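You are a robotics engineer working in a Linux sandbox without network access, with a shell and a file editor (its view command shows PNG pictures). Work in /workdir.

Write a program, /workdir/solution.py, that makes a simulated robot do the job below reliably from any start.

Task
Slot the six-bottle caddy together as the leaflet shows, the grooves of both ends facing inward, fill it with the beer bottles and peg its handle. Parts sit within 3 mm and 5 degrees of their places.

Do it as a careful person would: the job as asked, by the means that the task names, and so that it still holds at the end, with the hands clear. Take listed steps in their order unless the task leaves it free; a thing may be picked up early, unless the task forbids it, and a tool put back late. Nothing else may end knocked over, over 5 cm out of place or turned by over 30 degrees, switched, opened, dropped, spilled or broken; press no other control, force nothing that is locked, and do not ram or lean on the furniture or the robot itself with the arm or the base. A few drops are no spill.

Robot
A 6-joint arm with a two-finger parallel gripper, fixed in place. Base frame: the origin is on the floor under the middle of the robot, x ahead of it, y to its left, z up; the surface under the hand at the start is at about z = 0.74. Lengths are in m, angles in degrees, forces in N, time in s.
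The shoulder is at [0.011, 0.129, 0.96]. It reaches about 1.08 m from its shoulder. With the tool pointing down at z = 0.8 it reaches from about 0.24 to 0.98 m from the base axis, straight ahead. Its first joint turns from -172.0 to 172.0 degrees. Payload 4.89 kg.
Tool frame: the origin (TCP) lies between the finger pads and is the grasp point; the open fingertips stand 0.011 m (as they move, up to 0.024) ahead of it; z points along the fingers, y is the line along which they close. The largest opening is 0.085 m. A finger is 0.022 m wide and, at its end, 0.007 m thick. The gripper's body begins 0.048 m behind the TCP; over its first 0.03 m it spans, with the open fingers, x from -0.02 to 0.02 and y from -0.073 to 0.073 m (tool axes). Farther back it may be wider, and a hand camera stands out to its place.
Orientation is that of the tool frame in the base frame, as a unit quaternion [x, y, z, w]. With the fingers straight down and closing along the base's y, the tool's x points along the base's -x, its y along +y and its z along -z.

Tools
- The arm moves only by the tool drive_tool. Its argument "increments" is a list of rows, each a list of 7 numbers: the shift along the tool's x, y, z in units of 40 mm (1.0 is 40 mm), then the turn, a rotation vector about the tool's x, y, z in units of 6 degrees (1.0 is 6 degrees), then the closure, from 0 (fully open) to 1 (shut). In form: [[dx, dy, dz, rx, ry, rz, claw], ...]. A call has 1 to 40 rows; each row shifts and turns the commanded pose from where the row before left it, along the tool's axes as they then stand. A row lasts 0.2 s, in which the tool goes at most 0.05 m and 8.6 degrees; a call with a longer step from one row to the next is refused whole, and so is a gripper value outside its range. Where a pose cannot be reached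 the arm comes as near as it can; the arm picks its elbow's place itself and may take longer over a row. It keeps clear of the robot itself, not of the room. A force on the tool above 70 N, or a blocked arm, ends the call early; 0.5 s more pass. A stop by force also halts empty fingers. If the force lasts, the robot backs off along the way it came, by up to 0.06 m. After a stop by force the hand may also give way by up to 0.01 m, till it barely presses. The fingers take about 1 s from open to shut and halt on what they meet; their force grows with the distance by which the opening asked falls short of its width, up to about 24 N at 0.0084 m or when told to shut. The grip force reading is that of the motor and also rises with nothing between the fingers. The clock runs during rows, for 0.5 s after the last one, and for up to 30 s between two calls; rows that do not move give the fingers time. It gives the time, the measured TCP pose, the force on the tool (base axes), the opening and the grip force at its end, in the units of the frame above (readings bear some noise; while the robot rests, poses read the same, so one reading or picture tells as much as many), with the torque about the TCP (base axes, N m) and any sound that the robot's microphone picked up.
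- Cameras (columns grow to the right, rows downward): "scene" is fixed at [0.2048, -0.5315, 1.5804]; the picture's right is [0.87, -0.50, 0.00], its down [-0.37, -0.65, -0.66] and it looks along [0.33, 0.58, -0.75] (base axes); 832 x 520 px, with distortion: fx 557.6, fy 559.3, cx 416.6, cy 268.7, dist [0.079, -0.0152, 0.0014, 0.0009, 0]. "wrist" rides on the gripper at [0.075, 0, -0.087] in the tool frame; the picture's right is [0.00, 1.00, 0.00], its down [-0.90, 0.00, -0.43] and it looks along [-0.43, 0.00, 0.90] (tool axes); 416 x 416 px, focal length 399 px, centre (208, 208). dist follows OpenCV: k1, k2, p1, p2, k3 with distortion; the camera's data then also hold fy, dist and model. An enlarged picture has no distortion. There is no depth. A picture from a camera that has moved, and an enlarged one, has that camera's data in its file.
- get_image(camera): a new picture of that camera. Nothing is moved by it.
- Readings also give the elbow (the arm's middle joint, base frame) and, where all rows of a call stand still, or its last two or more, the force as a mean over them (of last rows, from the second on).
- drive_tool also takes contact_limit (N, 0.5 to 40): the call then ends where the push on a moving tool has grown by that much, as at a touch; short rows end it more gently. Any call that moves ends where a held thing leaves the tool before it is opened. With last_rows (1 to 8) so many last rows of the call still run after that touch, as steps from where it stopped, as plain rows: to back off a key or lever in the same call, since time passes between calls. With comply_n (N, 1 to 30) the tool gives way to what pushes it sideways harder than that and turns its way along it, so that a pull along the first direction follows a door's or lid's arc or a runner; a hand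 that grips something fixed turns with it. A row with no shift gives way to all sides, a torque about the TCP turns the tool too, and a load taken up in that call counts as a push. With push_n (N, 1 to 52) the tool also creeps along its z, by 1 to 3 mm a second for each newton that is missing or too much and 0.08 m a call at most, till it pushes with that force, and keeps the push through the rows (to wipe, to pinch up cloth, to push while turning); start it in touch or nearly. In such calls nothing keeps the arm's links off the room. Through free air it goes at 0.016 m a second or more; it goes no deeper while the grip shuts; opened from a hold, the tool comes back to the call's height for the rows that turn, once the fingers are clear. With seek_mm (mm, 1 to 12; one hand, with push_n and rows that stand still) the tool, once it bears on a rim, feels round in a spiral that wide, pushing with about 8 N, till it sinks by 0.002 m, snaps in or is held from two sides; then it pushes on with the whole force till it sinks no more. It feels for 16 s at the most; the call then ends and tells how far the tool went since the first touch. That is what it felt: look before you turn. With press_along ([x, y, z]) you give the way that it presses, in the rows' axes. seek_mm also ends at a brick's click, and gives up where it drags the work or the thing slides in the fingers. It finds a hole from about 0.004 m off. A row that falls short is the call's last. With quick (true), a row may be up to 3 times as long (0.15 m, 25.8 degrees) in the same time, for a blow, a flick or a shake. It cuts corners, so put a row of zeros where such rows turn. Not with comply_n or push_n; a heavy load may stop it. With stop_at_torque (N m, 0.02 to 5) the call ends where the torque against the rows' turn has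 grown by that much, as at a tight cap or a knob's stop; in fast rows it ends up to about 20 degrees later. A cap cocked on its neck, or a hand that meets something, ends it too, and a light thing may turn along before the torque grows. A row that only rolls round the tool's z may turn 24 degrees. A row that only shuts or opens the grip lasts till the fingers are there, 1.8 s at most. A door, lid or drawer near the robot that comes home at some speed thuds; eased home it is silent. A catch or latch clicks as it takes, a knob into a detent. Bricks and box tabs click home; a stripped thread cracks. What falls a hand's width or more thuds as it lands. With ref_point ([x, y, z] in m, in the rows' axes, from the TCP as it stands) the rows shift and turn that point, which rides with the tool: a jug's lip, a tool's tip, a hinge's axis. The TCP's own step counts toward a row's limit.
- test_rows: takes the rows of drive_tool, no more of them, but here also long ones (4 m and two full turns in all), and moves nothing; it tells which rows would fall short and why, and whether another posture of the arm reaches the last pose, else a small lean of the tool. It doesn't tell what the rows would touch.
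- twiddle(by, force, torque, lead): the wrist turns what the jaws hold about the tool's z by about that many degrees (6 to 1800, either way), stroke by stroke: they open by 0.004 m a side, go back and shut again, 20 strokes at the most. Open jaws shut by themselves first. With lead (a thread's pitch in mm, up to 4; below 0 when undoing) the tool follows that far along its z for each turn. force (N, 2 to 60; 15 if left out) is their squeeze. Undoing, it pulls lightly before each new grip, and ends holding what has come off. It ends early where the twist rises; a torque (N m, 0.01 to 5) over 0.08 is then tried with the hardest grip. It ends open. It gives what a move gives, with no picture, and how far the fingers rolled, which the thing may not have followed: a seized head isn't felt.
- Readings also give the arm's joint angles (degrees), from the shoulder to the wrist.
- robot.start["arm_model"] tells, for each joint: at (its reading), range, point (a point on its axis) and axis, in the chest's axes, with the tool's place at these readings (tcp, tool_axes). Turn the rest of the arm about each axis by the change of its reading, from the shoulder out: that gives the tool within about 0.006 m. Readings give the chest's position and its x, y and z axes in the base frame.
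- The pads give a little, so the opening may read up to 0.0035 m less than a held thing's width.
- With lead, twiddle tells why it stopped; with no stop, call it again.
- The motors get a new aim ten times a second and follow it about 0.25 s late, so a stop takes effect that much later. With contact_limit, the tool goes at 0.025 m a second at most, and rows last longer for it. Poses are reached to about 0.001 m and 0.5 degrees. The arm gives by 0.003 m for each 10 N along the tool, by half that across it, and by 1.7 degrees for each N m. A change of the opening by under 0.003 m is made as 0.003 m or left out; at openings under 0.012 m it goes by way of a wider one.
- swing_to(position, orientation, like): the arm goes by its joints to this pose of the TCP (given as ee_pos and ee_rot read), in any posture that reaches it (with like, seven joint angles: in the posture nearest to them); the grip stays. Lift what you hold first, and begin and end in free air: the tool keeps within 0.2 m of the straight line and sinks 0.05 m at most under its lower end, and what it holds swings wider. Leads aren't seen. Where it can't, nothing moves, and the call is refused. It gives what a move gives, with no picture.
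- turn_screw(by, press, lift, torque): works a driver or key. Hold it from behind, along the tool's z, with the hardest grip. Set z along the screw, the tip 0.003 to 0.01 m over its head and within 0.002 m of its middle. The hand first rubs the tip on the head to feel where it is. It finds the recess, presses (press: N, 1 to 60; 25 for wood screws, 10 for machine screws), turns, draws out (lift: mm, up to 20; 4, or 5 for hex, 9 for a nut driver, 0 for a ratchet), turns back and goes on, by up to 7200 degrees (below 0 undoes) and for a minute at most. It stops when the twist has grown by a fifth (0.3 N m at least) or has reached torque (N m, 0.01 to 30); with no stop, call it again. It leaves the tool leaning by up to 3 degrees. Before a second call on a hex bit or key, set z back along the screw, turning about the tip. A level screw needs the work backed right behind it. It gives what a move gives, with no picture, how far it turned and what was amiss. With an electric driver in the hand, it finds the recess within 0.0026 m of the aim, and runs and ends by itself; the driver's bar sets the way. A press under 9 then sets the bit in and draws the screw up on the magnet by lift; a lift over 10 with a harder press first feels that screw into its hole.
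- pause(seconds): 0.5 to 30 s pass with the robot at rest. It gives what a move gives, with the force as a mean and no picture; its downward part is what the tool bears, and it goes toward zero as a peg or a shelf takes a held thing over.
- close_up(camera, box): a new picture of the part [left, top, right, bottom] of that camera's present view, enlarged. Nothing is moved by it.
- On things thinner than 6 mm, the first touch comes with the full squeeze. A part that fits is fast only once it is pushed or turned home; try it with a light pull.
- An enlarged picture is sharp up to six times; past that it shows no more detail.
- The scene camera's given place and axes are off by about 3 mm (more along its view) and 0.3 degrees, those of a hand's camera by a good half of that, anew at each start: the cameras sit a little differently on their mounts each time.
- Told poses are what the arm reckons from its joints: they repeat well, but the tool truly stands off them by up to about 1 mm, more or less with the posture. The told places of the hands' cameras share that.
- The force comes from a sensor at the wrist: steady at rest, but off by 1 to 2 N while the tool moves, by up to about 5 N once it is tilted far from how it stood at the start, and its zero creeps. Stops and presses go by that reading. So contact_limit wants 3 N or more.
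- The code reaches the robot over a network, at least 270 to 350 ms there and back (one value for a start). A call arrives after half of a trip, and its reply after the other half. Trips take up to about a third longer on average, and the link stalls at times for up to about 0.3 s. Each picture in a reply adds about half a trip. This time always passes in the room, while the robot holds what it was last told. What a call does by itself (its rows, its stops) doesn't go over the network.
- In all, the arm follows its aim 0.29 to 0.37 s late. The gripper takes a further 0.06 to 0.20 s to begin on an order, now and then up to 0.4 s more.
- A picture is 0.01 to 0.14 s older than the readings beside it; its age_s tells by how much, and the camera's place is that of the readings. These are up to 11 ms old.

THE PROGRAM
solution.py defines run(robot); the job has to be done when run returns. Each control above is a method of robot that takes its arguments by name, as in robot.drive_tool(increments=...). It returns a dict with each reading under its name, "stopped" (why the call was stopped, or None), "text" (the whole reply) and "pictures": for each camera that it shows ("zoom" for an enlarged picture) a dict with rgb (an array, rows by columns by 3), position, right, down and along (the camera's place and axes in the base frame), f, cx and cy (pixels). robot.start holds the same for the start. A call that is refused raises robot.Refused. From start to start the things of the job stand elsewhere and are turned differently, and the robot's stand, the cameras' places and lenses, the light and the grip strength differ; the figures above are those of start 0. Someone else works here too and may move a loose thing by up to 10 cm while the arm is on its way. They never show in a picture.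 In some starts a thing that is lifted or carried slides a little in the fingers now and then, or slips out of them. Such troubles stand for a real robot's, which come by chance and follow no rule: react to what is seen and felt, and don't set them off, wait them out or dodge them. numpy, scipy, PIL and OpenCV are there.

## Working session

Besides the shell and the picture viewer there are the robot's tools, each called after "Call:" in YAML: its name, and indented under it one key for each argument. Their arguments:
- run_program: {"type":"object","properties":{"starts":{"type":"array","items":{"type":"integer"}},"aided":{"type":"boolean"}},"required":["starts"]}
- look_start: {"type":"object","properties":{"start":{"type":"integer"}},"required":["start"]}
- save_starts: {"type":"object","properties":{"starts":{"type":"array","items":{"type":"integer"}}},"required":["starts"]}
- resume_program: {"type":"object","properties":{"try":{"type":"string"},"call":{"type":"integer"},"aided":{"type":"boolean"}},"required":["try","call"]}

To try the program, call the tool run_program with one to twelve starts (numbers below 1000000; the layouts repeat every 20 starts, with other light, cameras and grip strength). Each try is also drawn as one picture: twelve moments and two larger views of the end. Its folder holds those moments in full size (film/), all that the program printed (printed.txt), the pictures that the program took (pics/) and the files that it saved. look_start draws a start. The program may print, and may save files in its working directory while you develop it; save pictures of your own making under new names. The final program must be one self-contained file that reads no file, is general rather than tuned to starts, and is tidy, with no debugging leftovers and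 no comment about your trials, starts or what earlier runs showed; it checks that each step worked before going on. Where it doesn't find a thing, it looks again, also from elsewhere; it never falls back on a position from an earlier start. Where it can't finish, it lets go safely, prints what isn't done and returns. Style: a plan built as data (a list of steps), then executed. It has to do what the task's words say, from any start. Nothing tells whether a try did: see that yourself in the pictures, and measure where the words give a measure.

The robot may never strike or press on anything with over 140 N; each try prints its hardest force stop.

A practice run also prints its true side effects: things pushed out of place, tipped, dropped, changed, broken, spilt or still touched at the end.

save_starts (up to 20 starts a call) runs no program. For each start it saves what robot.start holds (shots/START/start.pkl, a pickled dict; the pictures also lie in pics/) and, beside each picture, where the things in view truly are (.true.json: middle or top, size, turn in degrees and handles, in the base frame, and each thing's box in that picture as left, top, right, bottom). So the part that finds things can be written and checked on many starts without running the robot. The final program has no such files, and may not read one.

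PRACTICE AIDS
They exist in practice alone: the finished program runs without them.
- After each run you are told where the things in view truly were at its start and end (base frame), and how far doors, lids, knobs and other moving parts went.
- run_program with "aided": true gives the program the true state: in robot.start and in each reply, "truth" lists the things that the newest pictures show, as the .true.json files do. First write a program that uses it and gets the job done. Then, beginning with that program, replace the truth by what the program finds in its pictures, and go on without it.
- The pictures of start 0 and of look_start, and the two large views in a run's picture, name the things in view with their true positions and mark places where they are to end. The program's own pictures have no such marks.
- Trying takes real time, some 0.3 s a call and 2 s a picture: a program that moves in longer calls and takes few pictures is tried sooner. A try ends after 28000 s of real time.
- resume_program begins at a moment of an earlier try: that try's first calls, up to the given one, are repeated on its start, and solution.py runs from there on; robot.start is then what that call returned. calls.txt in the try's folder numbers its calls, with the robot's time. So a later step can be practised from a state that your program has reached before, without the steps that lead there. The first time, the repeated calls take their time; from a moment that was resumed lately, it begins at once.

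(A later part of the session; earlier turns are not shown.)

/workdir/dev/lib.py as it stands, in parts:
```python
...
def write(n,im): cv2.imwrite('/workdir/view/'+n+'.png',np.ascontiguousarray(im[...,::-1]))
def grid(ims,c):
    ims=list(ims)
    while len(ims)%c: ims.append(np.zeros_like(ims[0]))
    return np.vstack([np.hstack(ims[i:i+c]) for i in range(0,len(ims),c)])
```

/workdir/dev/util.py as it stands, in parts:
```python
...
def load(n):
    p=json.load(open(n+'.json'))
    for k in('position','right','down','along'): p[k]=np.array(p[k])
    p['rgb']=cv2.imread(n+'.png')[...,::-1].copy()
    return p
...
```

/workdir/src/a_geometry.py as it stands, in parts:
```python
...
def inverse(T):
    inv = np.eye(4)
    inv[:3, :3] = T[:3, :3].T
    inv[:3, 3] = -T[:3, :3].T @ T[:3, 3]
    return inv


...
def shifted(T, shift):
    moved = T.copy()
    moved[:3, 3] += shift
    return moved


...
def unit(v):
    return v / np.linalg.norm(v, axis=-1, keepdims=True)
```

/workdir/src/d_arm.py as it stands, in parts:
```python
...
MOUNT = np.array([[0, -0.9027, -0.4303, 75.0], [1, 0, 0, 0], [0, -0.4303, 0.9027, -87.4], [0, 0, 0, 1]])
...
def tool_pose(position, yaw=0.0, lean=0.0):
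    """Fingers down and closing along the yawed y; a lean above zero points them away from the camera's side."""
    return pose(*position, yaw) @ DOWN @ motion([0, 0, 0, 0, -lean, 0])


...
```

Call:
resume_program:
  try: "runs/008_start0"
  call: 233

```text
start 0: the program ran to its end; ended at 585 s after 164 calls; force stops 1, the hardest at 95 N; side effects: none; picture: runs/009_start0/film.png
truly, at the start (base frame, m): caddy floor middle [0.628, 0.085, 0.749], turned -153.0 degrees; caddy end middle [0.632, 0.508, 0.854], turned -90.0 degrees; handle peg middle [0.591, -0.368, 0.762], turned 30.0 degrees; caddy end middle [0.632, -0.336, 0.854], turned 90.0 degrees; maple slat middle [0.614, 0.424, 0.765], turned 0.0 degrees; maple slat middle [0.614, 0.322, 0.765], turned 0.0 degrees; red slat middle [0.614, 0.458, 0.765], turned 0.0 degrees; red slat middle [0.614, 0.356, 0.765], turned 0.0 degrees; maple slat middle [0.614, 0.288, 0.765], turned 0.0 degrees; maple slat middle [0.614, 0.39, 0.765], turned 0.0 degrees; long divider middle [0.435, 0.39, 0.784], turned -90.0 degrees; short divider middle [0.479, 0.463, 0.781], turned -90.0 degrees; short divider middle [0.479, 0.317, 0.781], turned -90.0 degrees; small beer bottle middle [0.472, -0.192, 0.837], turned -150.0 degrees; small beer bottle middle [0.572, -0.192, 0.837], turned -125.0 degrees; small beer bottle middle [0.672, -0.192, 0.837], turned -100.0 degrees
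truly, at the end (base frame, m): caddy floor middle [0.628, 0.085, 0.749], turned -153.0 degrees; caddy end middle [0.719, 0.131, 0.852], turned -153.0 degrees; handle peg middle [0.591, -0.368, 0.762], turned 30.0 degrees; caddy end middle [0.632, -0.336, 0.854], turned 90.0 degrees; handle peg middle [0.622, -0.132, 0.766], turned 90.0 degrees; maple slat middle [0.614, 0.424, 0.765], turned 0.0 degrees; maple slat middle [0.614, 0.322, 0.765], turned 0.0 degrees; red slat middle [0.614, 0.458, 0.765], turned 0.0 degrees; red slat middle [0.614, 0.356, 0.765], turned 0.0 degrees; maple slat middle [0.614, 0.288, 0.765], turned 0.0 degrees; maple slat middle [0.614, 0.39, 0.765], turned 0.0 degrees; long divider middle [0.435, 0.39, 0.784], turned -90.0 degrees; short divider middle [0.479, 0.463, 0.781], turned -90.0 degrees; short divider middle [0.479, 0.317, 0.781], turned -90.0 degrees; small beer bottle middle [0.472, -0.192, 0.837], turned -150.0 degrees; small beer bottle middle [0.572, -0.192, 0.837], turned -125.0 degrees
```

```bash
cd /workdir && ls -la . src dev runs runs/009_start0 && cat runs/009_start0/log.txt
```

```text
.:
total 64
drwxr-xr-x 10 agent agent  4096 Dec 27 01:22 .
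drwxr-xr-x 22 root  root   4096 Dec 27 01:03 ..
drwxr-xr-x  2 agent agent  4096 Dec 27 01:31 __pycache__
drwxr-xr-x  2 agent agent  4096 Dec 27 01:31 dev
drwxr-xr-x  2 agent agent  4096 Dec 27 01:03 pics
drwxr-xr-x 12 agent agent  4096 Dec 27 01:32 runs
drwxr-xr-x 22 agent agent  4096 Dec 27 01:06 shots
-rw-r--r--  1 agent agent 22028 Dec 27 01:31 solution.py
drwxr-xr-x  2 agent agent  4096 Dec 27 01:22 src
drwxr-xr-x  3 agent agent  4096 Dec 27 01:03 start0
drwxr-xr-x  2 agent agent  4096 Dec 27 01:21 view

dev:
total 52
drwxr-xr-x  2 agent agent 4096 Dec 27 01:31 .
drwxr-xr-x 10 agent agent 4096 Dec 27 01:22 ..
-rw-r--r--  1 agent agent 2275 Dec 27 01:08 base.py
-rwxr-xr-x  1 agent agent  139 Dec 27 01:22 build.sh
-rw-r--r--  1 agent agent 1196 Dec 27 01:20 cal1.py
-rw-r--r--  1 agent agent  624 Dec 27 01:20 cal2.py
-rw-r--r--  1 agent agent 5018 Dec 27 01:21 dims.py
-rw-r--r--  1 agent agent  923 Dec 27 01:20 lib.py
-rw-r--r--  1 agent agent 2553 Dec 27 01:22 t1.py
-rw-r--r--  1 agent agent 1981 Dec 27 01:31 t2.py
-rw-r--r--  1 agent agent 2425 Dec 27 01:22 tcommon.py
-rw-r--r--  1 agent agent 1839 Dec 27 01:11 util.py

runs:
total 48
drwxr-xr-x 12 agent agent 4096 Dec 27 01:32 .
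drwxr-xr-x 10 agent agent 4096 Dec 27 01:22 ..
drwxr-xr-x  3 agent agent 4096 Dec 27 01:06 002_start1
drwxr-xr-x  4 agent agent 4096 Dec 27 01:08 003_start0
drwxr-xr-x  4 agent agent 4096 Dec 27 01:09 004_start0
drwxr-xr-x  4 agent agent 4096 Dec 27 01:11 005_start0
drwxr-xr-x  4 agent agent 4096 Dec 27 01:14 006_start0
drwxr-xr-x  4 agent agent 4096 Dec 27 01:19 007_start0
drwxr-xr-x  4 agent agent 4096 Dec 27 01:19 007_start1
drwxr-xr-x  4 agent agent 4096 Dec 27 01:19 007_start6
drwxr-xr-x  4 agent agent 4096 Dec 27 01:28 008_start0
drwxr-xr-x  4 agent agent 4096 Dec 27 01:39 009_start0

runs/009_start0:
total 4752
drwxr-xr-x  4 agent agent    4096 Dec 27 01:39 .
drwxr-xr-x 12 agent agent    4096 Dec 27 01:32 ..
-rw-r--r--  1 agent agent    8645 Jan  1  1970 calls.txt
drwxr-xr-x  2 agent agent    4096 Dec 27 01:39 film
-rw-r--r--  1 agent agent 1683693 Jan  1  1970 film.png
-rw-r--r--  1 agent agent    3562 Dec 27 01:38 log.txt
-rw-r--r--  1 agent agent 1039026 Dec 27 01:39 p0.pkl
-rw-r--r--  1 agent agent 1039026 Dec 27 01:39 p1.pkl
-rw-r--r--  1 agent agent 1039026 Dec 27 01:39 p2.pkl
drwxr-xr-x  2 agent agent    4096 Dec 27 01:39 pics
-rw-r--r--  1 agent agent       0 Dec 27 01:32 printed.txt
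-rw-r--r--  1 agent agent   22028 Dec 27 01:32 solution.py

src:
total 32
drwxr-xr-x  2 agent agent 4096 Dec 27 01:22 .
drwxr-xr-x 10 agent agent 4096 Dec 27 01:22 ..
-rw-r--r--  1 agent agent 1237 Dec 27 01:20 a_geometry.py
-rw-r--r--  1 agent agent 6123 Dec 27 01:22 b_shapes.py
-rw-r--r--  1 agent agent 6903 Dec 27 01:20 c_vision.py
-rw-r--r--  1 agent agent 3359 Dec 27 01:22 d_arm.py
start t 328.1 pose-aim [0. 0. 0.] [0. 0. 0.] z 1010.6 F [ 0.5 -0.7  0.1] M [ 0.08  0.06 -0.01] w 40.3 0.0 None {}
up t 330.3 pose-aim [-0.2  0.3  0.2] [0.06 0.1  0.  ] z 1030.8 F [ 0.8 -1.1 -0.2] M [ 0.13  0.09 -0.01] w 85.3 0.1 None {}
pre t 336.6 pose-aim [-0.35  0.07 -0.1 ] [-0.16 -0.04  0.18] z 972.9 F [ 1.5 -0.4  0. ] M [0.05 0.21 0.01] w 0.0 16.5 None {}
pre [ 0.87 -0.29  0.21  0.14 -0.09  0.53] 0.9325843
push1 0 t 340.2 pose-aim [-0.43 -0.43  0.2 ] [-0.16 -0.04  0.18] z 973.2 F [ 0.6 -1.2 -0.5] M [0.14 0.07 0.01] w 0.0 16.4 None {}
    [ 0.88 -0.39  0.24  0.19 -0.07  0.39] 0.8895699
push1 1 t 343.8 pose-aim [-0.21 -0.24 -0.  ] [-0.16 -0.04  0.18] z 973.0 F [ 0.4 -1.1  0.5] M [0.14 0.03 0.  ] w 0.0 16.2 None {}
    [ 1.02 -0.43  0.24  0.16 -0.83  0.12] 0.89411765
push1 2 t 347.6 pose-aim [0.2  0.35 0.4 ] [-0.16 -0.04  0.18] z 973.4 F [ 0.2 -1.   0.4] M [0.12 0.   0.  ] w 0.0 16.4 None {}
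    [ 0.58 -0.24  0.23  0.12 -1.46  0.48] 0.91764706
push1 3 t 351.5 pose-aim [-0.28 -0.36  0.3 ] [-0.16 -0.04  0.18] z 973.3 F [-0.6 -0.9 -0.2] M [ 0.1  -0.09  0.  ] w 0.0 16.1 None {}
    [ 1.15 -0.26  0.32  0.1  -1.99  0.17] 0.9411765
push1 4 t 355.2 pose-aim [-0.16 -0.17  0.3 ] [-0.16 -0.04  0.18] z 973.3 F [-0.3 -1.2  0.3] M [ 0.15 -0.05  0.  ] w 0.0 15.7 None {}
    [-3.3  -0.43  0.06  0.    1.87 -1.98] 0.7392222
push1 5 t 358.9 pose-aim [-0.04 -0.17  0.1 ] [-0.16 -0.04  0.18] z 973.1 F [-0.8 -0.9  0.1] M [ 0.06 -0.05 -0.01] w 0.0 16.1 None {}
    [ 2.55  0.39  0.04  0.07 -0.26  1.92] 0.5298968
push1 6 t 362.7 pose-aim [ 0.08 -0.18  0.2 ] [-0.16 -0.04  0.18] z 973.2 F [-1.4 -1.5  0.7] M [0.18 0.05 0.  ] w 0.0 16.4 None {}
    [ 1.23 -0.01 -0.01  0.24  0.01  0.94] 0.5161667
after [ 1.18 -0.19  0.12  0.15 -0.21  0.18] 0.85555553
pre t 370.3 pose-aim [0.21 0.31 0.6 ] [ 0.1  -0.06  0.18] z 973.6 F [ 0.4 -0.7 -0.1] M [0.08 0.04 0.  ] w 0.0 16.1 None {}
pre [ 0.65 -0.91  0.42 -0.11 -0.2   0.52] 0.9812618
push-1 0 t 374.1 pose-aim [ 0.19 -0.08  0.5 ] [ 0.1  -0.06  0.18] z 973.5 F [ 0.6 -0.3  0.3] M [0.03 0.05 0.  ] w 0.0 16.8 None {}
    [ 0.87 -1.07  0.48 -0.11 -0.06  0.54] 0.9613288
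push-1 1 t 377.8 pose-aim [0.37 0.53 0.4 ] [ 0.1  -0.06  0.18] z 973.4 F [ 0.3 -0.8  0.5] M [0.1  0.01 0.  ] w 0.0 16.7 None {}
    [ 0.93 -0.85  0.44 -0.12  0.38  0.56] 0.98362815
push-1 2 t 381.6 pose-aim [0.36 0.44 0.3 ] [ 0.1  -0.06  0.18] z 973.3 F [ 0.4 -0.8  0.5] M [0.11 0.03 0.  ] w 0.0 16.6 None {}
    [ 0.98 -0.98  0.43 -0.1   0.94  0.5 ] 0.99014634
push-1 3 t 385.2 pose-aim [ 0.14 -0.35  0.3 ] [ 0.1  -0.06  0.18] z 973.3 F [ 1.  -0.5  0.2] M [0.07 0.13 0.  ] w 0.0 16.6 None {}
    [ 1.2  -0.41 -0.08  0.12 -1.34  0.13] 0.6036923
push-1 4 t 389.0 pose-aim [0.42 0.35 0.3 ] [ 0.1  -0.06  0.18] z 973.3 F [ 1.1 -0.8 -0.4] M [ 0.12  0.13 -0.01] w 0.0 16.8 None {}
    [ 1.05 -0.04  0.11 -0.12 -0.98 -0.27] 0.67810005
push-1 5 t 392.7 pose-aim [ 0.3  -0.04  0.1 ] [ 0.1  -0.06  0.18] z 973.1 F [ 0.2 -1.1 -0.5] M [ 0.15 -0.02 -0.01] w 0.0 16.7 None {}
    [ 0.29 -0.33  0.15 -0.27 -0.45  0.28] 0.6529716
push-1 6 t 396.5 pose-aim [0.28 0.27 0.3 ] [ 0.1  -0.06  0.18] z 973.3 F [ 1.2 -1.   0.2] M [0.17 0.02 0.  ] w 0.0 16.6 None {}
    [ 0.38 -0.61  0.16 -0.37 -0.06  0.24] 0.6074876
after [ 1.44 -0.88  0.41 -0.06 -0.23  0.56] 0.9976356
slow [-0.5   0.19  0.87  0.08  0.23  0.02] [0.35 0.33 0.22 0.01 0.   0.07]
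fast [-0.73  0.26  0.67  0.08  0.22  0.03] [0.32 0.34 0.12 0.   0.01 0.07]
spiral [-0.89  0.16  0.52  0.08  0.24  0.03] [0.19 0.27 0.34 0.   0.01 0.07]
twist [-1.36  0.34  0.58 -0.11  0.18  0.22] [0.21 0.18 0.23 0.11 0.16 0.08]
```

```bash
cd /workdir && cat src/a_geometry.py src/b_shapes.py
```

```text
"""Builds the six-bottle caddy, fills it and pegs its handle.

Lengths are in mm and angles in degrees; a pose is a 4 x 4 matrix.
"""
import cv2
import numpy as np
from scipy.spatial import ConvexHull
from scipy.spatial.transform import Rotation


# ---------------------------------------------------------------- poses

def pose(x=0.0, y=0.0, z=0.0, yaw=0.0):
    return motion([x, y, z, 0, 0, yaw])


def motion(v):
    """The pose of a shift v[:3] and a rotation vector v[3:]."""
    T = np.eye(4)
    T[:3, :3] = cv2.Rodrigues(np.radians(np.array(v[3:6], float)))[0]
    T[:3, 3] = v[:3]
    return T


def vector(T):
    return np.r_[T[:3, 3], Rotation.from_matrix(T[:3, :3]).as_rotvec(degrees=True)]


def inverse(T):
    inv = np.eye(4)
    inv[:3, :3] = T[:3, :3].T
    inv[:3, 3] = -T[:3, :3].T @ T[:3, 3]
    return inv


def apply(T, points):
    return np.asarray(points, float) @ T[:3, :3].T + T[:3, 3]


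def shifted(T, shift):
    moved = T.copy()
    moved[:3, 3] += shift
    return moved


def heading(T):
    return np.degrees(np.arctan2(T[1, 0], T[0, 0]))


def wrap(angle, period=360.0):
    return (angle + period / 2) % period - period / 2


def unit(v):
    return v / np.linalg.norm(v, axis=-1, keepdims=True)


# ---------------------------------------------------------------- shapes

class Shape:
    """Straight edges, round sections about z, and convex solids that hide what lies behind them."""

    def __init__(self):
        self.edges, self.tubes, self.solids = [], [], []

    def line(self, *points):
        self.edges += [np.array(pair, float) for pair in zip(points, points[1:])]
        return self

    def loop(self, *points):
        return self.line(*points, points[0])

    def rim(self, xs, ys, z):
        return self.loop((xs[0], ys[0], z), (xs[1], ys[0], z), (xs[1], ys[1], z), (xs[0], ys[1], z))

    def ring(self, radius, z, x=0.0, y=0.0):
        turn = np.radians(np.arange(0, 360, 15))
        radius *= 1.005
        return self.loop(*[(x + radius * np.cos(a), y + radius * np.sin(a), z) for a in turn])

    def solid(self, points):
        self.solids.append(np.unique(ConvexHull(points).equations.round(6), axis=0))
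        return self

    def block(self, xs, ys, zs):
        return self.solid([(x, y, z) for x in xs for y in ys for z in zs])

    def box(self, xs, ys, zs):
        """A block with the edges of its top and sides."""
        self.rim(xs, ys, zs[1])
        for x in xs:
            for y in ys:
                self.line((x, y, zs[0]), (x, y, zs[1]))
        return self.block(xs, ys, zs)

    def tube(self, low, high, outlined=True):
        """A round section between two (radius, z) pairs."""
        if outlined:
            self.tubes.append((low, high))
        turn = np.radians(np.arange(0, 360, 30))
        return self.solid([(r * np.cos(a), r * np.sin(a), z) for r, z in (low, high) for a in turn])

    def add(self, other, T):
        self.edges += [apply(T, edge) for edge in other.edges]
        self.solids += [planes @ inverse(T) for planes in other.solids]
        return self

    def outline(self, spacing, eye):
        """Points along the edges and along the round sections' outlines as seen from eye, with tangents."""
        edges = list(self.edges)
        for low, high in self.tubes:
            half = np.arccos(min(1.0, low[0] / max(np.hypot(*eye[:2]), 1e-6)))
            for a in np.arctan2(eye[1], eye[0]) + np.array([-half, half]):
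                edges.append(np.array([(r * np.cos(a), r * np.sin(a), z) for r, z in (low, high)]))
        edges = np.array(edges)
        spans = edges[:, 1] - edges[:, 0]
        counts = np.maximum(1, (np.linalg.norm(spans, axis=1) / spacing).astype(int))
        index = np.repeat(np.arange(len(edges)), counts)
        share = (np.arange(len(index)) - np.repeat(np.cumsum(counts) - counts, counts) + 0.5) / counts[index]
        return edges[index, 0] + share[:, None] * spans[index], unit(spans)[index]


def about(half, middle=0.0):
    return middle - half, middle + half


def floor_shape():
    """Origin: the middle of the top face; x runs from end to end."""
    shape = Shape().rim(about(123.1), about(85), 0).block(about(123), about(85), (-18, 0))
    for x in (-END_X, END_X):
        shape.rim(about(6.2, x), about(45.3), 0)
    return shape.rim(about(93.5), about(4.85), 0)


def end_shape():
    """Origin: where the tenon meets the board; the grooves face +x."""
    shape, t = Shape(), 5.6
    half = [(56, SHOULDER), (25, 163.7), (25, 189.8), (14.8, END_TOP)]
    profile = half + [(-y, z) for y, z in half[::-1]]
    for x in (-t, t):
        shape.line(*[(x, y, z) for y, z in profile])
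        shape.loop(*[(x, y * 8.05, HOLE_Z + z * 10.7) for y, z in ((-1, -1), (1, -1), (1, 1), (-1, 1))])
    for side in (-1, 1):
        near, far = side * (GROOVE_Y - 3.55), side * (GROOVE_Y + 3.55)
        top = [(-t, side * 56), (-t, side * 79), (t, side * 79), (t, far), (0.4, far), (0.4, near), (t, near),
               (t, side * 56)]
        shape.line(*[(x, y, SHOULDER) for x, y in top])
        for x, y in top[1:4] + top[6:7]:
            shape.line((x, y, 0), (x, y, SHOULDER))
        shape.line((-t, side * 14.8, END_TOP), (t, side * 14.8, END_TOP))
    shape.block(about(t), about(79), (0, SHOULDER)).block(about(t), about(45), (-TENON, 0))
    shape.solid([(x, y, z) for x in (-t, t) for y, z in profile[:2] + profile[-2:]])
    return shape.solid([(x, y, z) for x in (-t, t) for y, z in profile[1:-1]])


def long_divider_shape():
    """Origin: the middle of the top edge; the notches open upward."""
    shape, xs = Shape(), [-92.7, *about(5.3, -NOTCH_X), *about(5.3, NOTCH_X), 92.7]
    for span in zip(xs[::2], xs[1::2]):
        shape.box(span, about(4.35), (-30, 0))
    for x in xs[::5]:
        for y in about(4.35):
            shape.line((x, y, -30), (x, y, -55))
    return shape.block(xs[::5], about(4.35), (-66, -30))


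def short_divider_shape():
    """Origin: the middle of the top edge; the notch opens downward."""
    return Shape().box(about(61.1), about(4.35), (-49, 0)).block(about(61.1), about(4.35), (-60, -49))


def slat_shape():
    """Origin: the middle of the top edge."""
    return Shape().box(about(100.4), about(2.85), (-17, 0)).block(about(100.4), about(2.85), (-28, -17))


def handle_shape():
    """Origin: the middle of the top face."""
    shape = Shape().box(about(130.3), about(7.3), (-19.6, 0)).rim(about(130.3), about(7.3), -19.6)
    return shape.ring(4.05, 0, -PEG_X).ring(4.05, 0, PEG_X)


def hand_shape(opening):
    """The fingers and their links in the tool frame, with some margin."""
    shape = Shape()
    tip = fingertip(opening)
    for side in (-1, 1):
        inner = side * (opening / 2 - 1.0)
        shape.block(about(13), (inner, inner + side * 11), (tip - 42, tip + 2))
        shape.block(about(21), (inner, inner + side * 32), (-70, tip - 34))
    return shape


def fingertip(opening):
    """How far the fingertips stand ahead of the TCP."""
    return float(np.interp(opening, [0, 15, 30, 45, 60, 85], [24, 23.8, 22.8, 21, 18.2, 11]))


END_X, GROOVE_Y, NOTCH_X, PEG_X = 102.3, 65.75, 33.6, 116.3
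TENON, SHOULDER, HOLE_Z, END_TOP = 17.0, 88.0, 176.0, 201.0
FLOOR, END, SLAT, HANDLE = floor_shape(), end_shape(), slat_shape(), handle_shape()
LONG_DIVIDER, SHORT_DIVIDER = long_divider_shape(), short_divider_shape()
```

```bash
cd /workdir && cat src/c_vision.py src/d_arm.py
```

```text
# ---------------------------------------------------------------- pictures

class View:
    """One picture with the pose that the robot tells for its camera."""

    def __init__(self, picture):
        self.rgb = np.asarray(picture["rgb"])
        self.f, self.centre = picture["f"], np.array([picture["cx"], picture["cy"]])
        axes = np.column_stack([picture[k] for k in ("right", "down", "along")])
        self.told = np.eye(4)
        self.told[:3, :3] = Rotation.from_matrix(axes).as_matrix()
        self.told[:3, 3] = np.array(picture["position"]) * 1000
        self.camera = self.told
        self.size = np.array(self.rgb.shape[1::-1])
        self.tone = cv2.GaussianBlur(np.sqrt(self.rgb.astype(np.float32) + 8), (0, 0), 0.7)

    def pixels(self, local):
        return self.centre + self.f * local[..., :2] / np.maximum(local[..., 2:], 1.0)

    def project(self, points):
        return self.pixels(apply(inverse(self.camera), points))

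    def inside(self, pixels, margin=4):
        return np.all((pixels > margin) & (pixels < self.size - margin), axis=-1)

    def sample(self, pixels, image=None):
        """The picture's values on a 2-d grid of pixels."""
        grid = (pixels - 0.5).astype(np.float32)
        return cv2.remap(self.tone if image is None else image, grid[..., 0], grid[..., 1],
                         cv2.INTER_LINEAR, borderMode=cv2.BORDER_REPLICATE)


def hidden(points, eye, bodies):
    """Which points lie behind one of the bodies, (shape, pose) pairs, seen from eye."""
    result = np.zeros(len(points), bool)
    for shape, T in bodies:
        inv = inverse(T)
        start, ray = apply(inv, points), apply(inv, eye) - apply(inv, points)
        for planes in shape.solids:
            depth = start @ planes[:, :3].T + planes[:, 3] + 0.25
            rate = ray @ planes[:, :3].T
            cut = -depth / np.where(np.abs(rate) < 1e-9, 1e-9, rate)
            enter = np.where(rate < 0, cut, 0).max(1)
            leave = np.where(rate >= 0, cut, 1).min(1)
            result |= np.maximum(enter, 0) < np.minimum(leave, 1)
    return result


def visible_edges(view, shape, T, blockers, spacing=7):
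    """Points on the shape's edges that the view shows: shape points, pixels, pixel normals, mm per pixel."""
    local = inverse(view.camera) @ T
    scale = max(np.linalg.norm(local[:3, 3]), 150.0) / view.f
    points, tangents = shape.outline(spacing * scale, inverse(local)[:3, 3])
    seen = apply(local, points)
    pixels = view.pixels(seen)
    along = view.pixels(apply(local, points + tangents)) - pixels
    scales = seen[:, 2] / view.f
    keep = view.inside(pixels) & (seen[:, 2] > 20) & (np.linalg.norm(along, axis=1) * scales > 0.25)
    keep[keep] = ~hidden(apply(T, points[keep]), view.camera[:3, 3], [(shape, T)] + list(blockers))
    along = unit(along[keep])
    return points[keep], pixels[keep], np.column_stack([-along[:, 1], along[:, 0]]), scales[keep]


def find_edges(view, pixels, normals, reach):
    """The offset along each normal of the likeliest picture edge within reach, and its strength."""
    step = max(0.5, reach.max() / 40)
    count = int(np.ceil((reach.max() + 2) / step))
    offsets = np.arange(-count, count + 1) * step
    tangents = np.column_stack([normals[:, 1], -normals[:, 0]])
    line = pixels[:, None] + offsets[None, :, None] * normals[:, None]
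    profile = np.mean([view.sample(line + s * tangents[:, None]) for s in (-3, -1.5, 0, 1.5, 3)], axis=0)
    slope = np.linalg.norm(profile[:, 2:] - profile[:, :-2], axis=2) / (2 * step)
    left, mid, right = slope[:, :-2], slope[:, 1:-1], slope[:, 2:]
    offsets = offsets[2:-2]
    near = np.exp(-1.5 * (offsets / reach[:, None]) ** 2) * (np.abs(offsets) <= reach[:, None])
    score = np.where((mid >= left) & (mid > right), np.sqrt(mid) * near, 0)
    rows, best = np.arange(len(pixels)), score.argmax(1)
    a, b, c = left[rows, best], mid[rows, best], right[rows, best]
    fine = np.clip(0.5 * (a - c) / np.minimum(a - 2 * b + c, -1e-6), -0.5, 0.5)
    return offsets[best] + fine * step, np.where(score[rows, best] > 0, b, 0)


class Fit:
    def __init__(self, values, support, count, spread):
        self.values, self.support, self.count, self.spread = values, support, count, spread
        self.pose = None


def adjust(sightings, sigmas, reaches):
    """Finds the values that lay model edges on picture edges.

    A sighting is (view, shape, place, blockers); place(values) is the shape's pose as that view
    sees it. sigmas tell how far each value may be from zero, reaches how far (mm) each round looks.
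    """
    sigmas = np.array(sigmas, float)
    free = np.flatnonzero(sigmas > 0)
    values = np.zeros(len(sigmas))
    for reach in reaches:
        found = []
        for view, shape, place, blockers in sightings:
            points, pixels, normals, scales = visible_edges(view, shape, place(values), blockers)
            if len(points):
                offsets, strength = find_edges(view, pixels, normals, np.maximum(reach / scales, 1.5))
                found.append((view, place, points, normals, (pixels * normals).sum(1) + offsets, scales, strength))
        if not found:
            return Fit(values, 0.0, 0, sigmas)

        def misses(v):
            return np.concatenate([((view.project(apply(place(v), points)) * normals).sum(1) - goal) * scales
                                   for view, place, points, normals, goal, scales, _ in found])

        scales, strength = (np.concatenate([f[k] for f in found]) for k in (5, 6))
        trust = np.clip((strength - 0.04) / 0.2, 0, 1)
        noise = np.hypot(0.15, 0.35 * scales)
        miss = misses(values)
        slopes = np.column_stack([(misses(values + 0.01 * np.eye(len(values))[k]) - miss) / 0.01 for k in free])
        change = np.zeros(len(free))
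        for width in (1.0, 0.6, 0.4, 0.3, 0.3, 0.3):
            rest = miss + slopes @ change
            weight = trust / (1 + (rest / np.maximum(width * reach, noise)) ** 2) ** 2 / noise ** 2 / 6
            normal = slopes.T @ (slopes * weight[:, None]) + np.diag(sigmas[free] ** -2)
            change = -np.linalg.solve(normal, slopes.T @ (weight * miss) + values[free] / sigmas[free] ** 2)
        values[free] += change
    spread = np.zeros(len(values))
    spread[free] = np.sqrt(np.diag(np.linalg.inv(normal)))
    agree = (np.abs(miss + slopes @ change) < np.hypot(0.5, 0.8 * scales)) * np.clip(2 * trust, 0, 1)
    return Fit(values, agree.mean(), len(miss), spread)


def fit_pose(views, shape, guess, sigmas, blockers=(), reaches=(4, 2.5, 1.5, 1, 0.8)):
    """The pose near guess at which the shape matches the views; sigmas are in the shape's own axes."""
    def place(values):
        return guess @ motion(values)

    fit = adjust([(view, shape, place, list(blockers) + view.hand) for view in views], sigmas, reaches)
    fit.pose = place(fit.values)
    return fit


# ---------------------------------------------------------------- the arm

DOWN = np.diag([-1.0, 1.0, -1.0, 1.0])
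MOUNT = np.array([[0, -0.9027, -0.4303, 75.0], [1, 0, 0, 0], [0, -0.4303, 0.9027, -87.4], [0, 0, 0, 1]])
FULL_OPENING = 85.0


def tool_pose(position, yaw=0.0, lean=0.0):
    """Fingers down and closing along the yawed y; a lean above zero points them away from the camera's side."""
    return pose(*position, yaw) @ DOWN @ motion([0, 0, 0, 0, -lean, 0])


def between(A, B, step=40.0, turn=7.0):
    """Evenly spaced poses after A up to B."""
    change = vector(inverse(A) @ B)
    count = max(1, int(np.ceil(max(np.linalg.norm(change[:3]) / step, np.linalg.norm(change[3:]) / turn))))
    return [A @ motion(change * k / count) for k in range(1, count + 1)]


class Arm:
    """Moves the tool and takes pictures; poses are in the frame in which the hand camera is placed."""

    def __init__(self, robot):
        self.robot = robot
        self.offset = np.zeros(3)
        self.skew = np.eye(4)
        self.note(robot.start)
        camera = View(robot.start["pictures"]["wrist"]).told
        self.offset = (camera @ inverse(MOUNT))[:3, 3] - self.pose[:3, 3]
        self.note(robot.start)
        self.aim = self.pose.copy()
        self.asked = FULL_OPENING

    def note(self, reply):
        self.reply = reply
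        self.pose = np.eye(4)
        self.pose[:3, :3] = Rotation.from_quat(reply["ee_rot"]).as_matrix()
        self.pose[:3, 3] = np.array(reply["ee_pos"]) * 1000 + self.offset
        self.force = np.array(reply["contact_force"])
        self.torque = np.array(reply["wrist_torque"])
        self.width = reply["width"] * 1000
        self.joints = np.array(reply["joint angles"])

    def drive(self, path, opening=None, **options):
        """Runs the aim through the poses of path, one row each; tells why it stopped early, if it did."""
        if opening is not None:
            self.asked = opening
        claw = float(np.clip(1 - self.asked / FULL_OPENING, 0, 1))
        for first in range(0, len(path), 40):
            rows = []
            for target in path[first:first + 40]:
                change = vector(inverse(self.aim) @ target) / [40, 40, 40, 6, 6, 6]
                rows.append([float(v) for v in change] + [claw])
                self.aim = target
            self.note(self.robot.drive_tool(increments=rows, **options))
            if self.reply["stopped"]:
                self.aim = self.pose.copy()
                return self.reply["stopped"]
        return None

    def move(self, target, step=40.0, **options):
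        return self.drive(between(self.aim, target, step) + [target], **options)

    def grip(self, opening):
        self.drive([self.aim], opening=opening)

    def rest(self):
        self.drive([self.aim] * 3)

    def look(self, box=None):
        """A picture from the hand camera, or of a part of its view."""
        if box is None:
            picture = self.robot.get_image(camera="wrist")["pictures"]["wrist"]
        else:
            picture = self.robot.close_up(camera="wrist", box=[int(v) for v in box])["pictures"]["zoom"]
        view = View(picture)
        view.camera = view.told @ self.skew
        view.tool = view.told @ inverse(MOUNT)
        view.hand = [(hand_shape(self.width), view.tool)]
        self.pose = view.tool
        return view
```

```bash
cd /workdir && cat dev/build.sh dev/tcommon.py dev/t2.py dev/lib.py
```

```text
#!/bin/bash
# usage: build.sh [extra files]
cd /workdir; cat src/[a-${UPTO:-z}]_*.py "$@" > solution.py; python3 -m py_compile solution.py
import pickle
np.set_printoptions(precision=2,suppress=True,linewidth=170)
LOG=open('log.txt','w')
def log(*a): print(*a,file=LOG,flush=True)
def draw(view,bodies,k=2,blockers=()):
    im=cv2.resize(view.rgb,None,fx=k,fy=k,interpolation=cv2.INTER_CUBIC)
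    for shape,T in bodies:
        _,px,n,_=visible_edges(view,shape,T,list(blockers)+getattr(view,'hand',[]),spacing=7)
        for p in px: cv2.circle(im,(int((p[0]*k-.5)*16),int((p[1]*k-.5)*16)),12,(0,255,0),-1,cv2.LINE_AA,4)
    return im
def write(n,im): cv2.imwrite(n+'.png',np.ascontiguousarray(im[...,::-1]))
def viewpose(target,dist,yaw,lean=0):
    T=tool_pose([0,0,0],yaw,lean); C=T@MOUNT
    d=unit(C[:3,2]-0.15*C[:3,1])
    return shifted(T,np.array(target)-d*dist-C[:3,3])
def truth(robot,name):
    return [pose(*(np.array(t['centre'][:2])*1000),t['foot_top_z'][1]*1000,t['yaw']) for t in robot.start['truth'] if t['name']==name]
def st(a,tag): log(tag,'t',a.reply['time'],'pose-aim',a.pose[:3,3]-a.aim[:3,3],vector(inverse(a.aim)@a.pose)[3:],'z',round(a.pose[2,3],1),'F',a.force,'M',a.torque,'w',round(a.width,1),a.reply['grip_force'],a.reply['stopped'],{k:v for k,v in a.reply.items() if 'sound' in k or 'heard' in k})
def go(a,T,h=1060):
    h=max(h,T[2,3],a.aim[2,3])
    A=shifted(a.aim,[0,0,h-a.aim[2,3]]); B=shifted(T,[0,0,h-T[2,3]])
    a.drive(between(a.aim,A)+between(A,B)+between(B,T)+[T]*2)
def calibrate(a,F0):
    vs=[]
    for yaw,lean,d in [(-90,0,330),(0,0,450),(0,0,260),(90,0,330)]:
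        go(a,viewpose(F0[:3,3],d,yaw,lean),1000); st(a,'cal')
        vs+=[a.look(b) for b in ([0,0,208,208],[208,0,416,208],[0,208,208,416],[208,208,416,416])]
    def mk(v): return lambda x: v.camera@inverse(v.told@motion(x[6:]))@F0@motion(x[:6])
    fit=adjust([(v,FLOOR,mk(v),v.hand) for v in vs],[5,5,2,0.01,0.01,3,2,2,2,.3,.3,.3],(4,2.5,1.5,1,.8))
    a.skew=motion(fit.values[6:]); log('cal',fit.values,fit.support,fit.spread)
    return F0@motion(fit.values[:6])
def settle(a,target,tol=0.25,point=(0,0,0),n=6):
    a.move(target@inverse(a.pose)@a.aim if np.linalg.norm((a.aim-a.pose)[:3,3])>3 else target)
    for i in range(n):
        a.look([0,0,70,70])
        e=apply(target,point)-apply(a.pose,point)
        log('  settle',i,e,vector(inverse(a.pose)@target)[3:])
        if np.hypot(*e[:2])<tol: break
        goal=shifted(a.aim,e*0.7)
        a.drive([shifted(goal,[0,0,3]),shifted(goal,[0,0,3]),shifted(goal,[0,0,1.5]),goal,goal,goal])
def run(robot):
    a=Arm(robot)
    st(a,'start')
    a.move(shifted(a.aim,[0,0,20])); st(a,'up')
    a.grip(0)
    E=pose(719,131,758,-153)
    a.skew=motion([-1.21,-1.32,-1.74,0.06,0.13,-0.02])
    # wobble test: push the top of the end outward, then inward, with shut fingers
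    def seeend(tag):
        v=a.look(); f=fit_pose([v],END,E@pose(0,0,2),[2,2,1,1,3,1],reaches=(8,5,3,2,1,.8)); log(tag,f.values,f.support)
    for side in (1,-1):
        T=E@pose(side*20,0,215,90)@DOWN
        go(a,T,1020); a.rest(); st(a,'pre'); seeend('pre')
        for k in range(7):
            a.move(shifted(a.aim,E[:3,0]*-side*2),step=1); a.rest(); st(a,f'push{side} {k}'); seeend('   ')
            if np.hypot(*a.force[:2])>4: break
        a.move(T,step=2); seeend('after')
    go(a,tool_pose([620,60,1000],30),1050)
    T0=a.aim.copy()
    for name,path in {
        'slow':[shifted(T0,[0,0,z]) for z in (3,6,6,5,4,3,2,1,0,0)],
        'fast':[shifted(T0,[0,0,z]) for z in (6,6,3,0,0)],
        'spiral':[shifted(T0,[r*np.cos(k*1.57),r*np.sin(k*1.57),z]) for k,(r,z) in enumerate(zip((3,3,3,2,1.5,1,.5,0,0),(6,6,5,4,3,2,1,0,0)))],
        'twist':[shifted(T0,[0,0,z])@motion([0,0,0,r*np.cos(k*1.57),r*np.sin(k*1.57),r*(-1)**k]) for k,(r,z) in enumerate(zip((1,1,1,.8,.6,.4,.2,0,0),(6,6,5,4,3,2,1,0,0)))]}.items():
        L=[]
        for i in range(12):
            d=np.array([0.25*(i%4),-0.3*(i//4),0]); 
            a.drive([shifted(p,d)@motion([0,0,0,0,0,0.08*(i%3)]) for p in path]); a.look([0,0,70,70])
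            L.append(np.r_[a.pose[:3,3]-a.aim[:3,3],vector(inverse(a.aim)@a.pose)[3:]])
        log(name,np.mean(L,0),np.std(L,0))
    a.grip(85)
    for n,(tg,d,yaw,lean) in enumerate([([591,-368,762],170,-30,0),([622,-132,775],200,-90,35),([472,-192,850],300,0,45)]):
        go(a,viewpose(tg,d,yaw,lean),1080); a.rest()
        vs=[a.look(b) for b in ([0,0,416,416],[138,78,278,218])]
        pickle.dump([(v.rgb,v.f,v.centre,v.camera) for v in vs],open(f'p{n}.pkl','wb'))
import glob,pickle,sys,time,json
exec(''.join(open(f).read() for f in sorted(glob.glob('/workdir/src/[a-c]_*.py'))))
np.set_printoptions(precision=2,suppress=True,linewidth=170)
def toolpose(r):
    T=np.eye(4); T[:3,:3]=Rotation.from_quat(r['ee_rot']).as_matrix(); T[:3,3]=np.array(r['ee_pos'])*1000; return T
def draw(view,bodies,k=2,blockers=()):
    im=cv2.resize(view.rgb,None,fx=k,fy=k,interpolation=cv2.INTER_CUBIC)
    for shape,T in bodies:
        _,px,n,_=visible_edges(view,shape,T,list(blockers)+getattr(view,'hand',[]),spacing=7)
        for p in px: cv2.circle(im,(int((p[0]*k-.5)*16),int((p[1]*k-.5)*16)),12,(0,255,0),-1,cv2.LINE_AA,4)
    return im
def write(n,im): cv2.imwrite('/workdir/view/'+n+'.png',np.ascontiguousarray(im[...,::-1]))
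def grid(ims,c):
    ims=list(ims)
    while len(ims)%c: ims.append(np.zeros_like(ims[0]))
    return np.vstack([np.hstack(ims[i:i+c]) for i in range(0,len(ims),c)])
```

```bash
cd /workdir && grep -n -i "stop\|force" runs/009_start0/calls.txt | head; tail -30 runs/009_start0/calls.txt; ls runs/009_start0/film runs/009_start0/pics | head -40
```

```text
368 530.7 s close_up
369 533.7 s drive_tool
370 534.0 s close_up
371 537.1 s drive_tool
372 537.4 s close_up
373 540.4 s drive_tool
374 540.7 s close_up
375 543.7 s drive_tool
376 544.0 s close_up
377 547.0 s drive_tool
378 547.4 s close_up
379 550.4 s drive_tool
380 550.8 s close_up
381 553.7 s drive_tool
382 554.1 s close_up
383 557.1 s drive_tool
384 557.4 s close_up
385 560.0 s drive_tool
386 565.8 s drive_tool
387 567.8 s drive_tool
388 568.2 s close_up
389 568.7 s close_up
390 574.2 s drive_tool
391 575.8 s drive_tool
392 576.2 s close_up
393 576.7 s close_up
394 582.6 s drive_tool
395 584.2 s drive_tool
396 584.5 s close_up
397 585.1 s close_up
runs/009_start0/film:
00_0s.png
01_23s.png
02_59s.png
03_83s.png
04_106s.png
05_137s.png
06_190s.png
07_238s.png
08_296s.png
09_366s.png
10_504s.png
11_585s.png

runs/009_start0/pics:
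271_wrist.json
271_wrist.png
277_wrist.json
277_wrist.png
280_wrist.json
280_wrist.png
283_wrist.json
283_wrist.png
286_wrist.json
286_wrist.png
290_wrist.json
290_wrist.png
293_wrist.json
293_wrist.png
296_wrist.json
296_wrist.png
299_wrist.json
299_wrist.png
301_wrist.json
301_wrist.png
305_wrist.json
305_wrist.png
308_wrist.json
308_wrist.png
311_wrist.json
```

View /workdir/runs/009_start0/film.png

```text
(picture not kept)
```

View /workdir/start0/pics/000_scene.png

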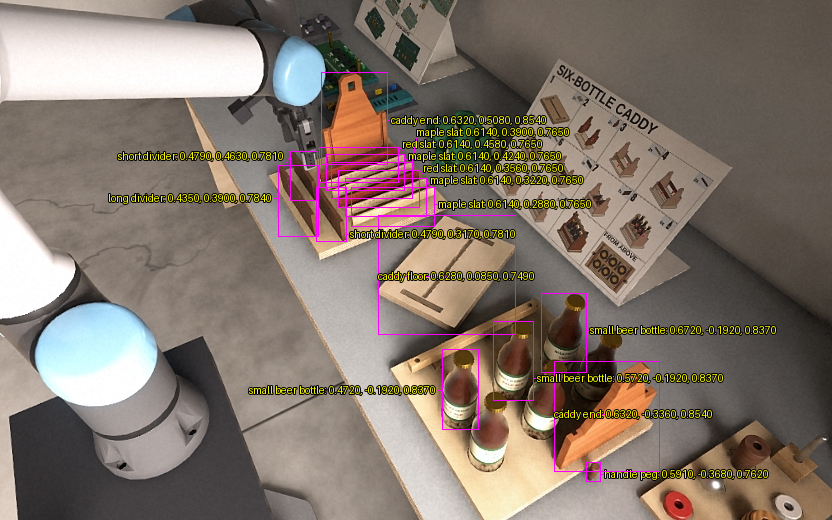

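```bash
cd /workdir && cat > /tmp/a.py <<'E'
exec(open('/workdir/dev/lib.py').read())
exec(open('/workdir/src/d_arm.py').read())
def viewpose(target,dist,yaw,lean=0):
    T=tool_pose([0,0,0],yaw,lean); C=T@MOUNT
    d=unit(C[:3,2]-0.15*C[:3,1])
    return shifted(T,np.array(target)-d*dist-C[:3,3])
ims=[]
for n,(tg,d,yaw,lean) in enumerate([([591,-368,762],170,-30,0),([622,-132,775],200,-90,35),([472,-192,850],300,0,45)]):
    vs=pickle.load(open(f'runs/009_start0/p{n}.pkl','rb'))
    print(viewpose(tg,d,yaw,lean)[:3,3],(vs[0][3]@inverse(MOUNT))[:3,3])
    ims+=[v[0] for v in vs]
write('p',grid(ims[0::2]+ims[1::2],3))
E
python3 /tmp/a.py; awk 'NR>1{d=$2-p; if(d>4.5) print $0, d} {p=$2}' runs/009_start0/calls.txt | tail -20
```

```text
[ 613.02 -380.71  837.21] [ 615.43 -385.2   966.21]
[622.   -86.06 869.68] [620.96 -83.28 869.95]
[ 322.06 -192.    982.28] [ 319.32 -192.49  982.03]
6 11.1 s drive_tool 4.9
16 23.2 s drive_tool 4.9
288 405.1 s drive_tool 5.1
386 565.8 s drive_tool 5.8
390 574.2 s drive_tool 5.5
394 582.6 s drive_tool 5.9
```

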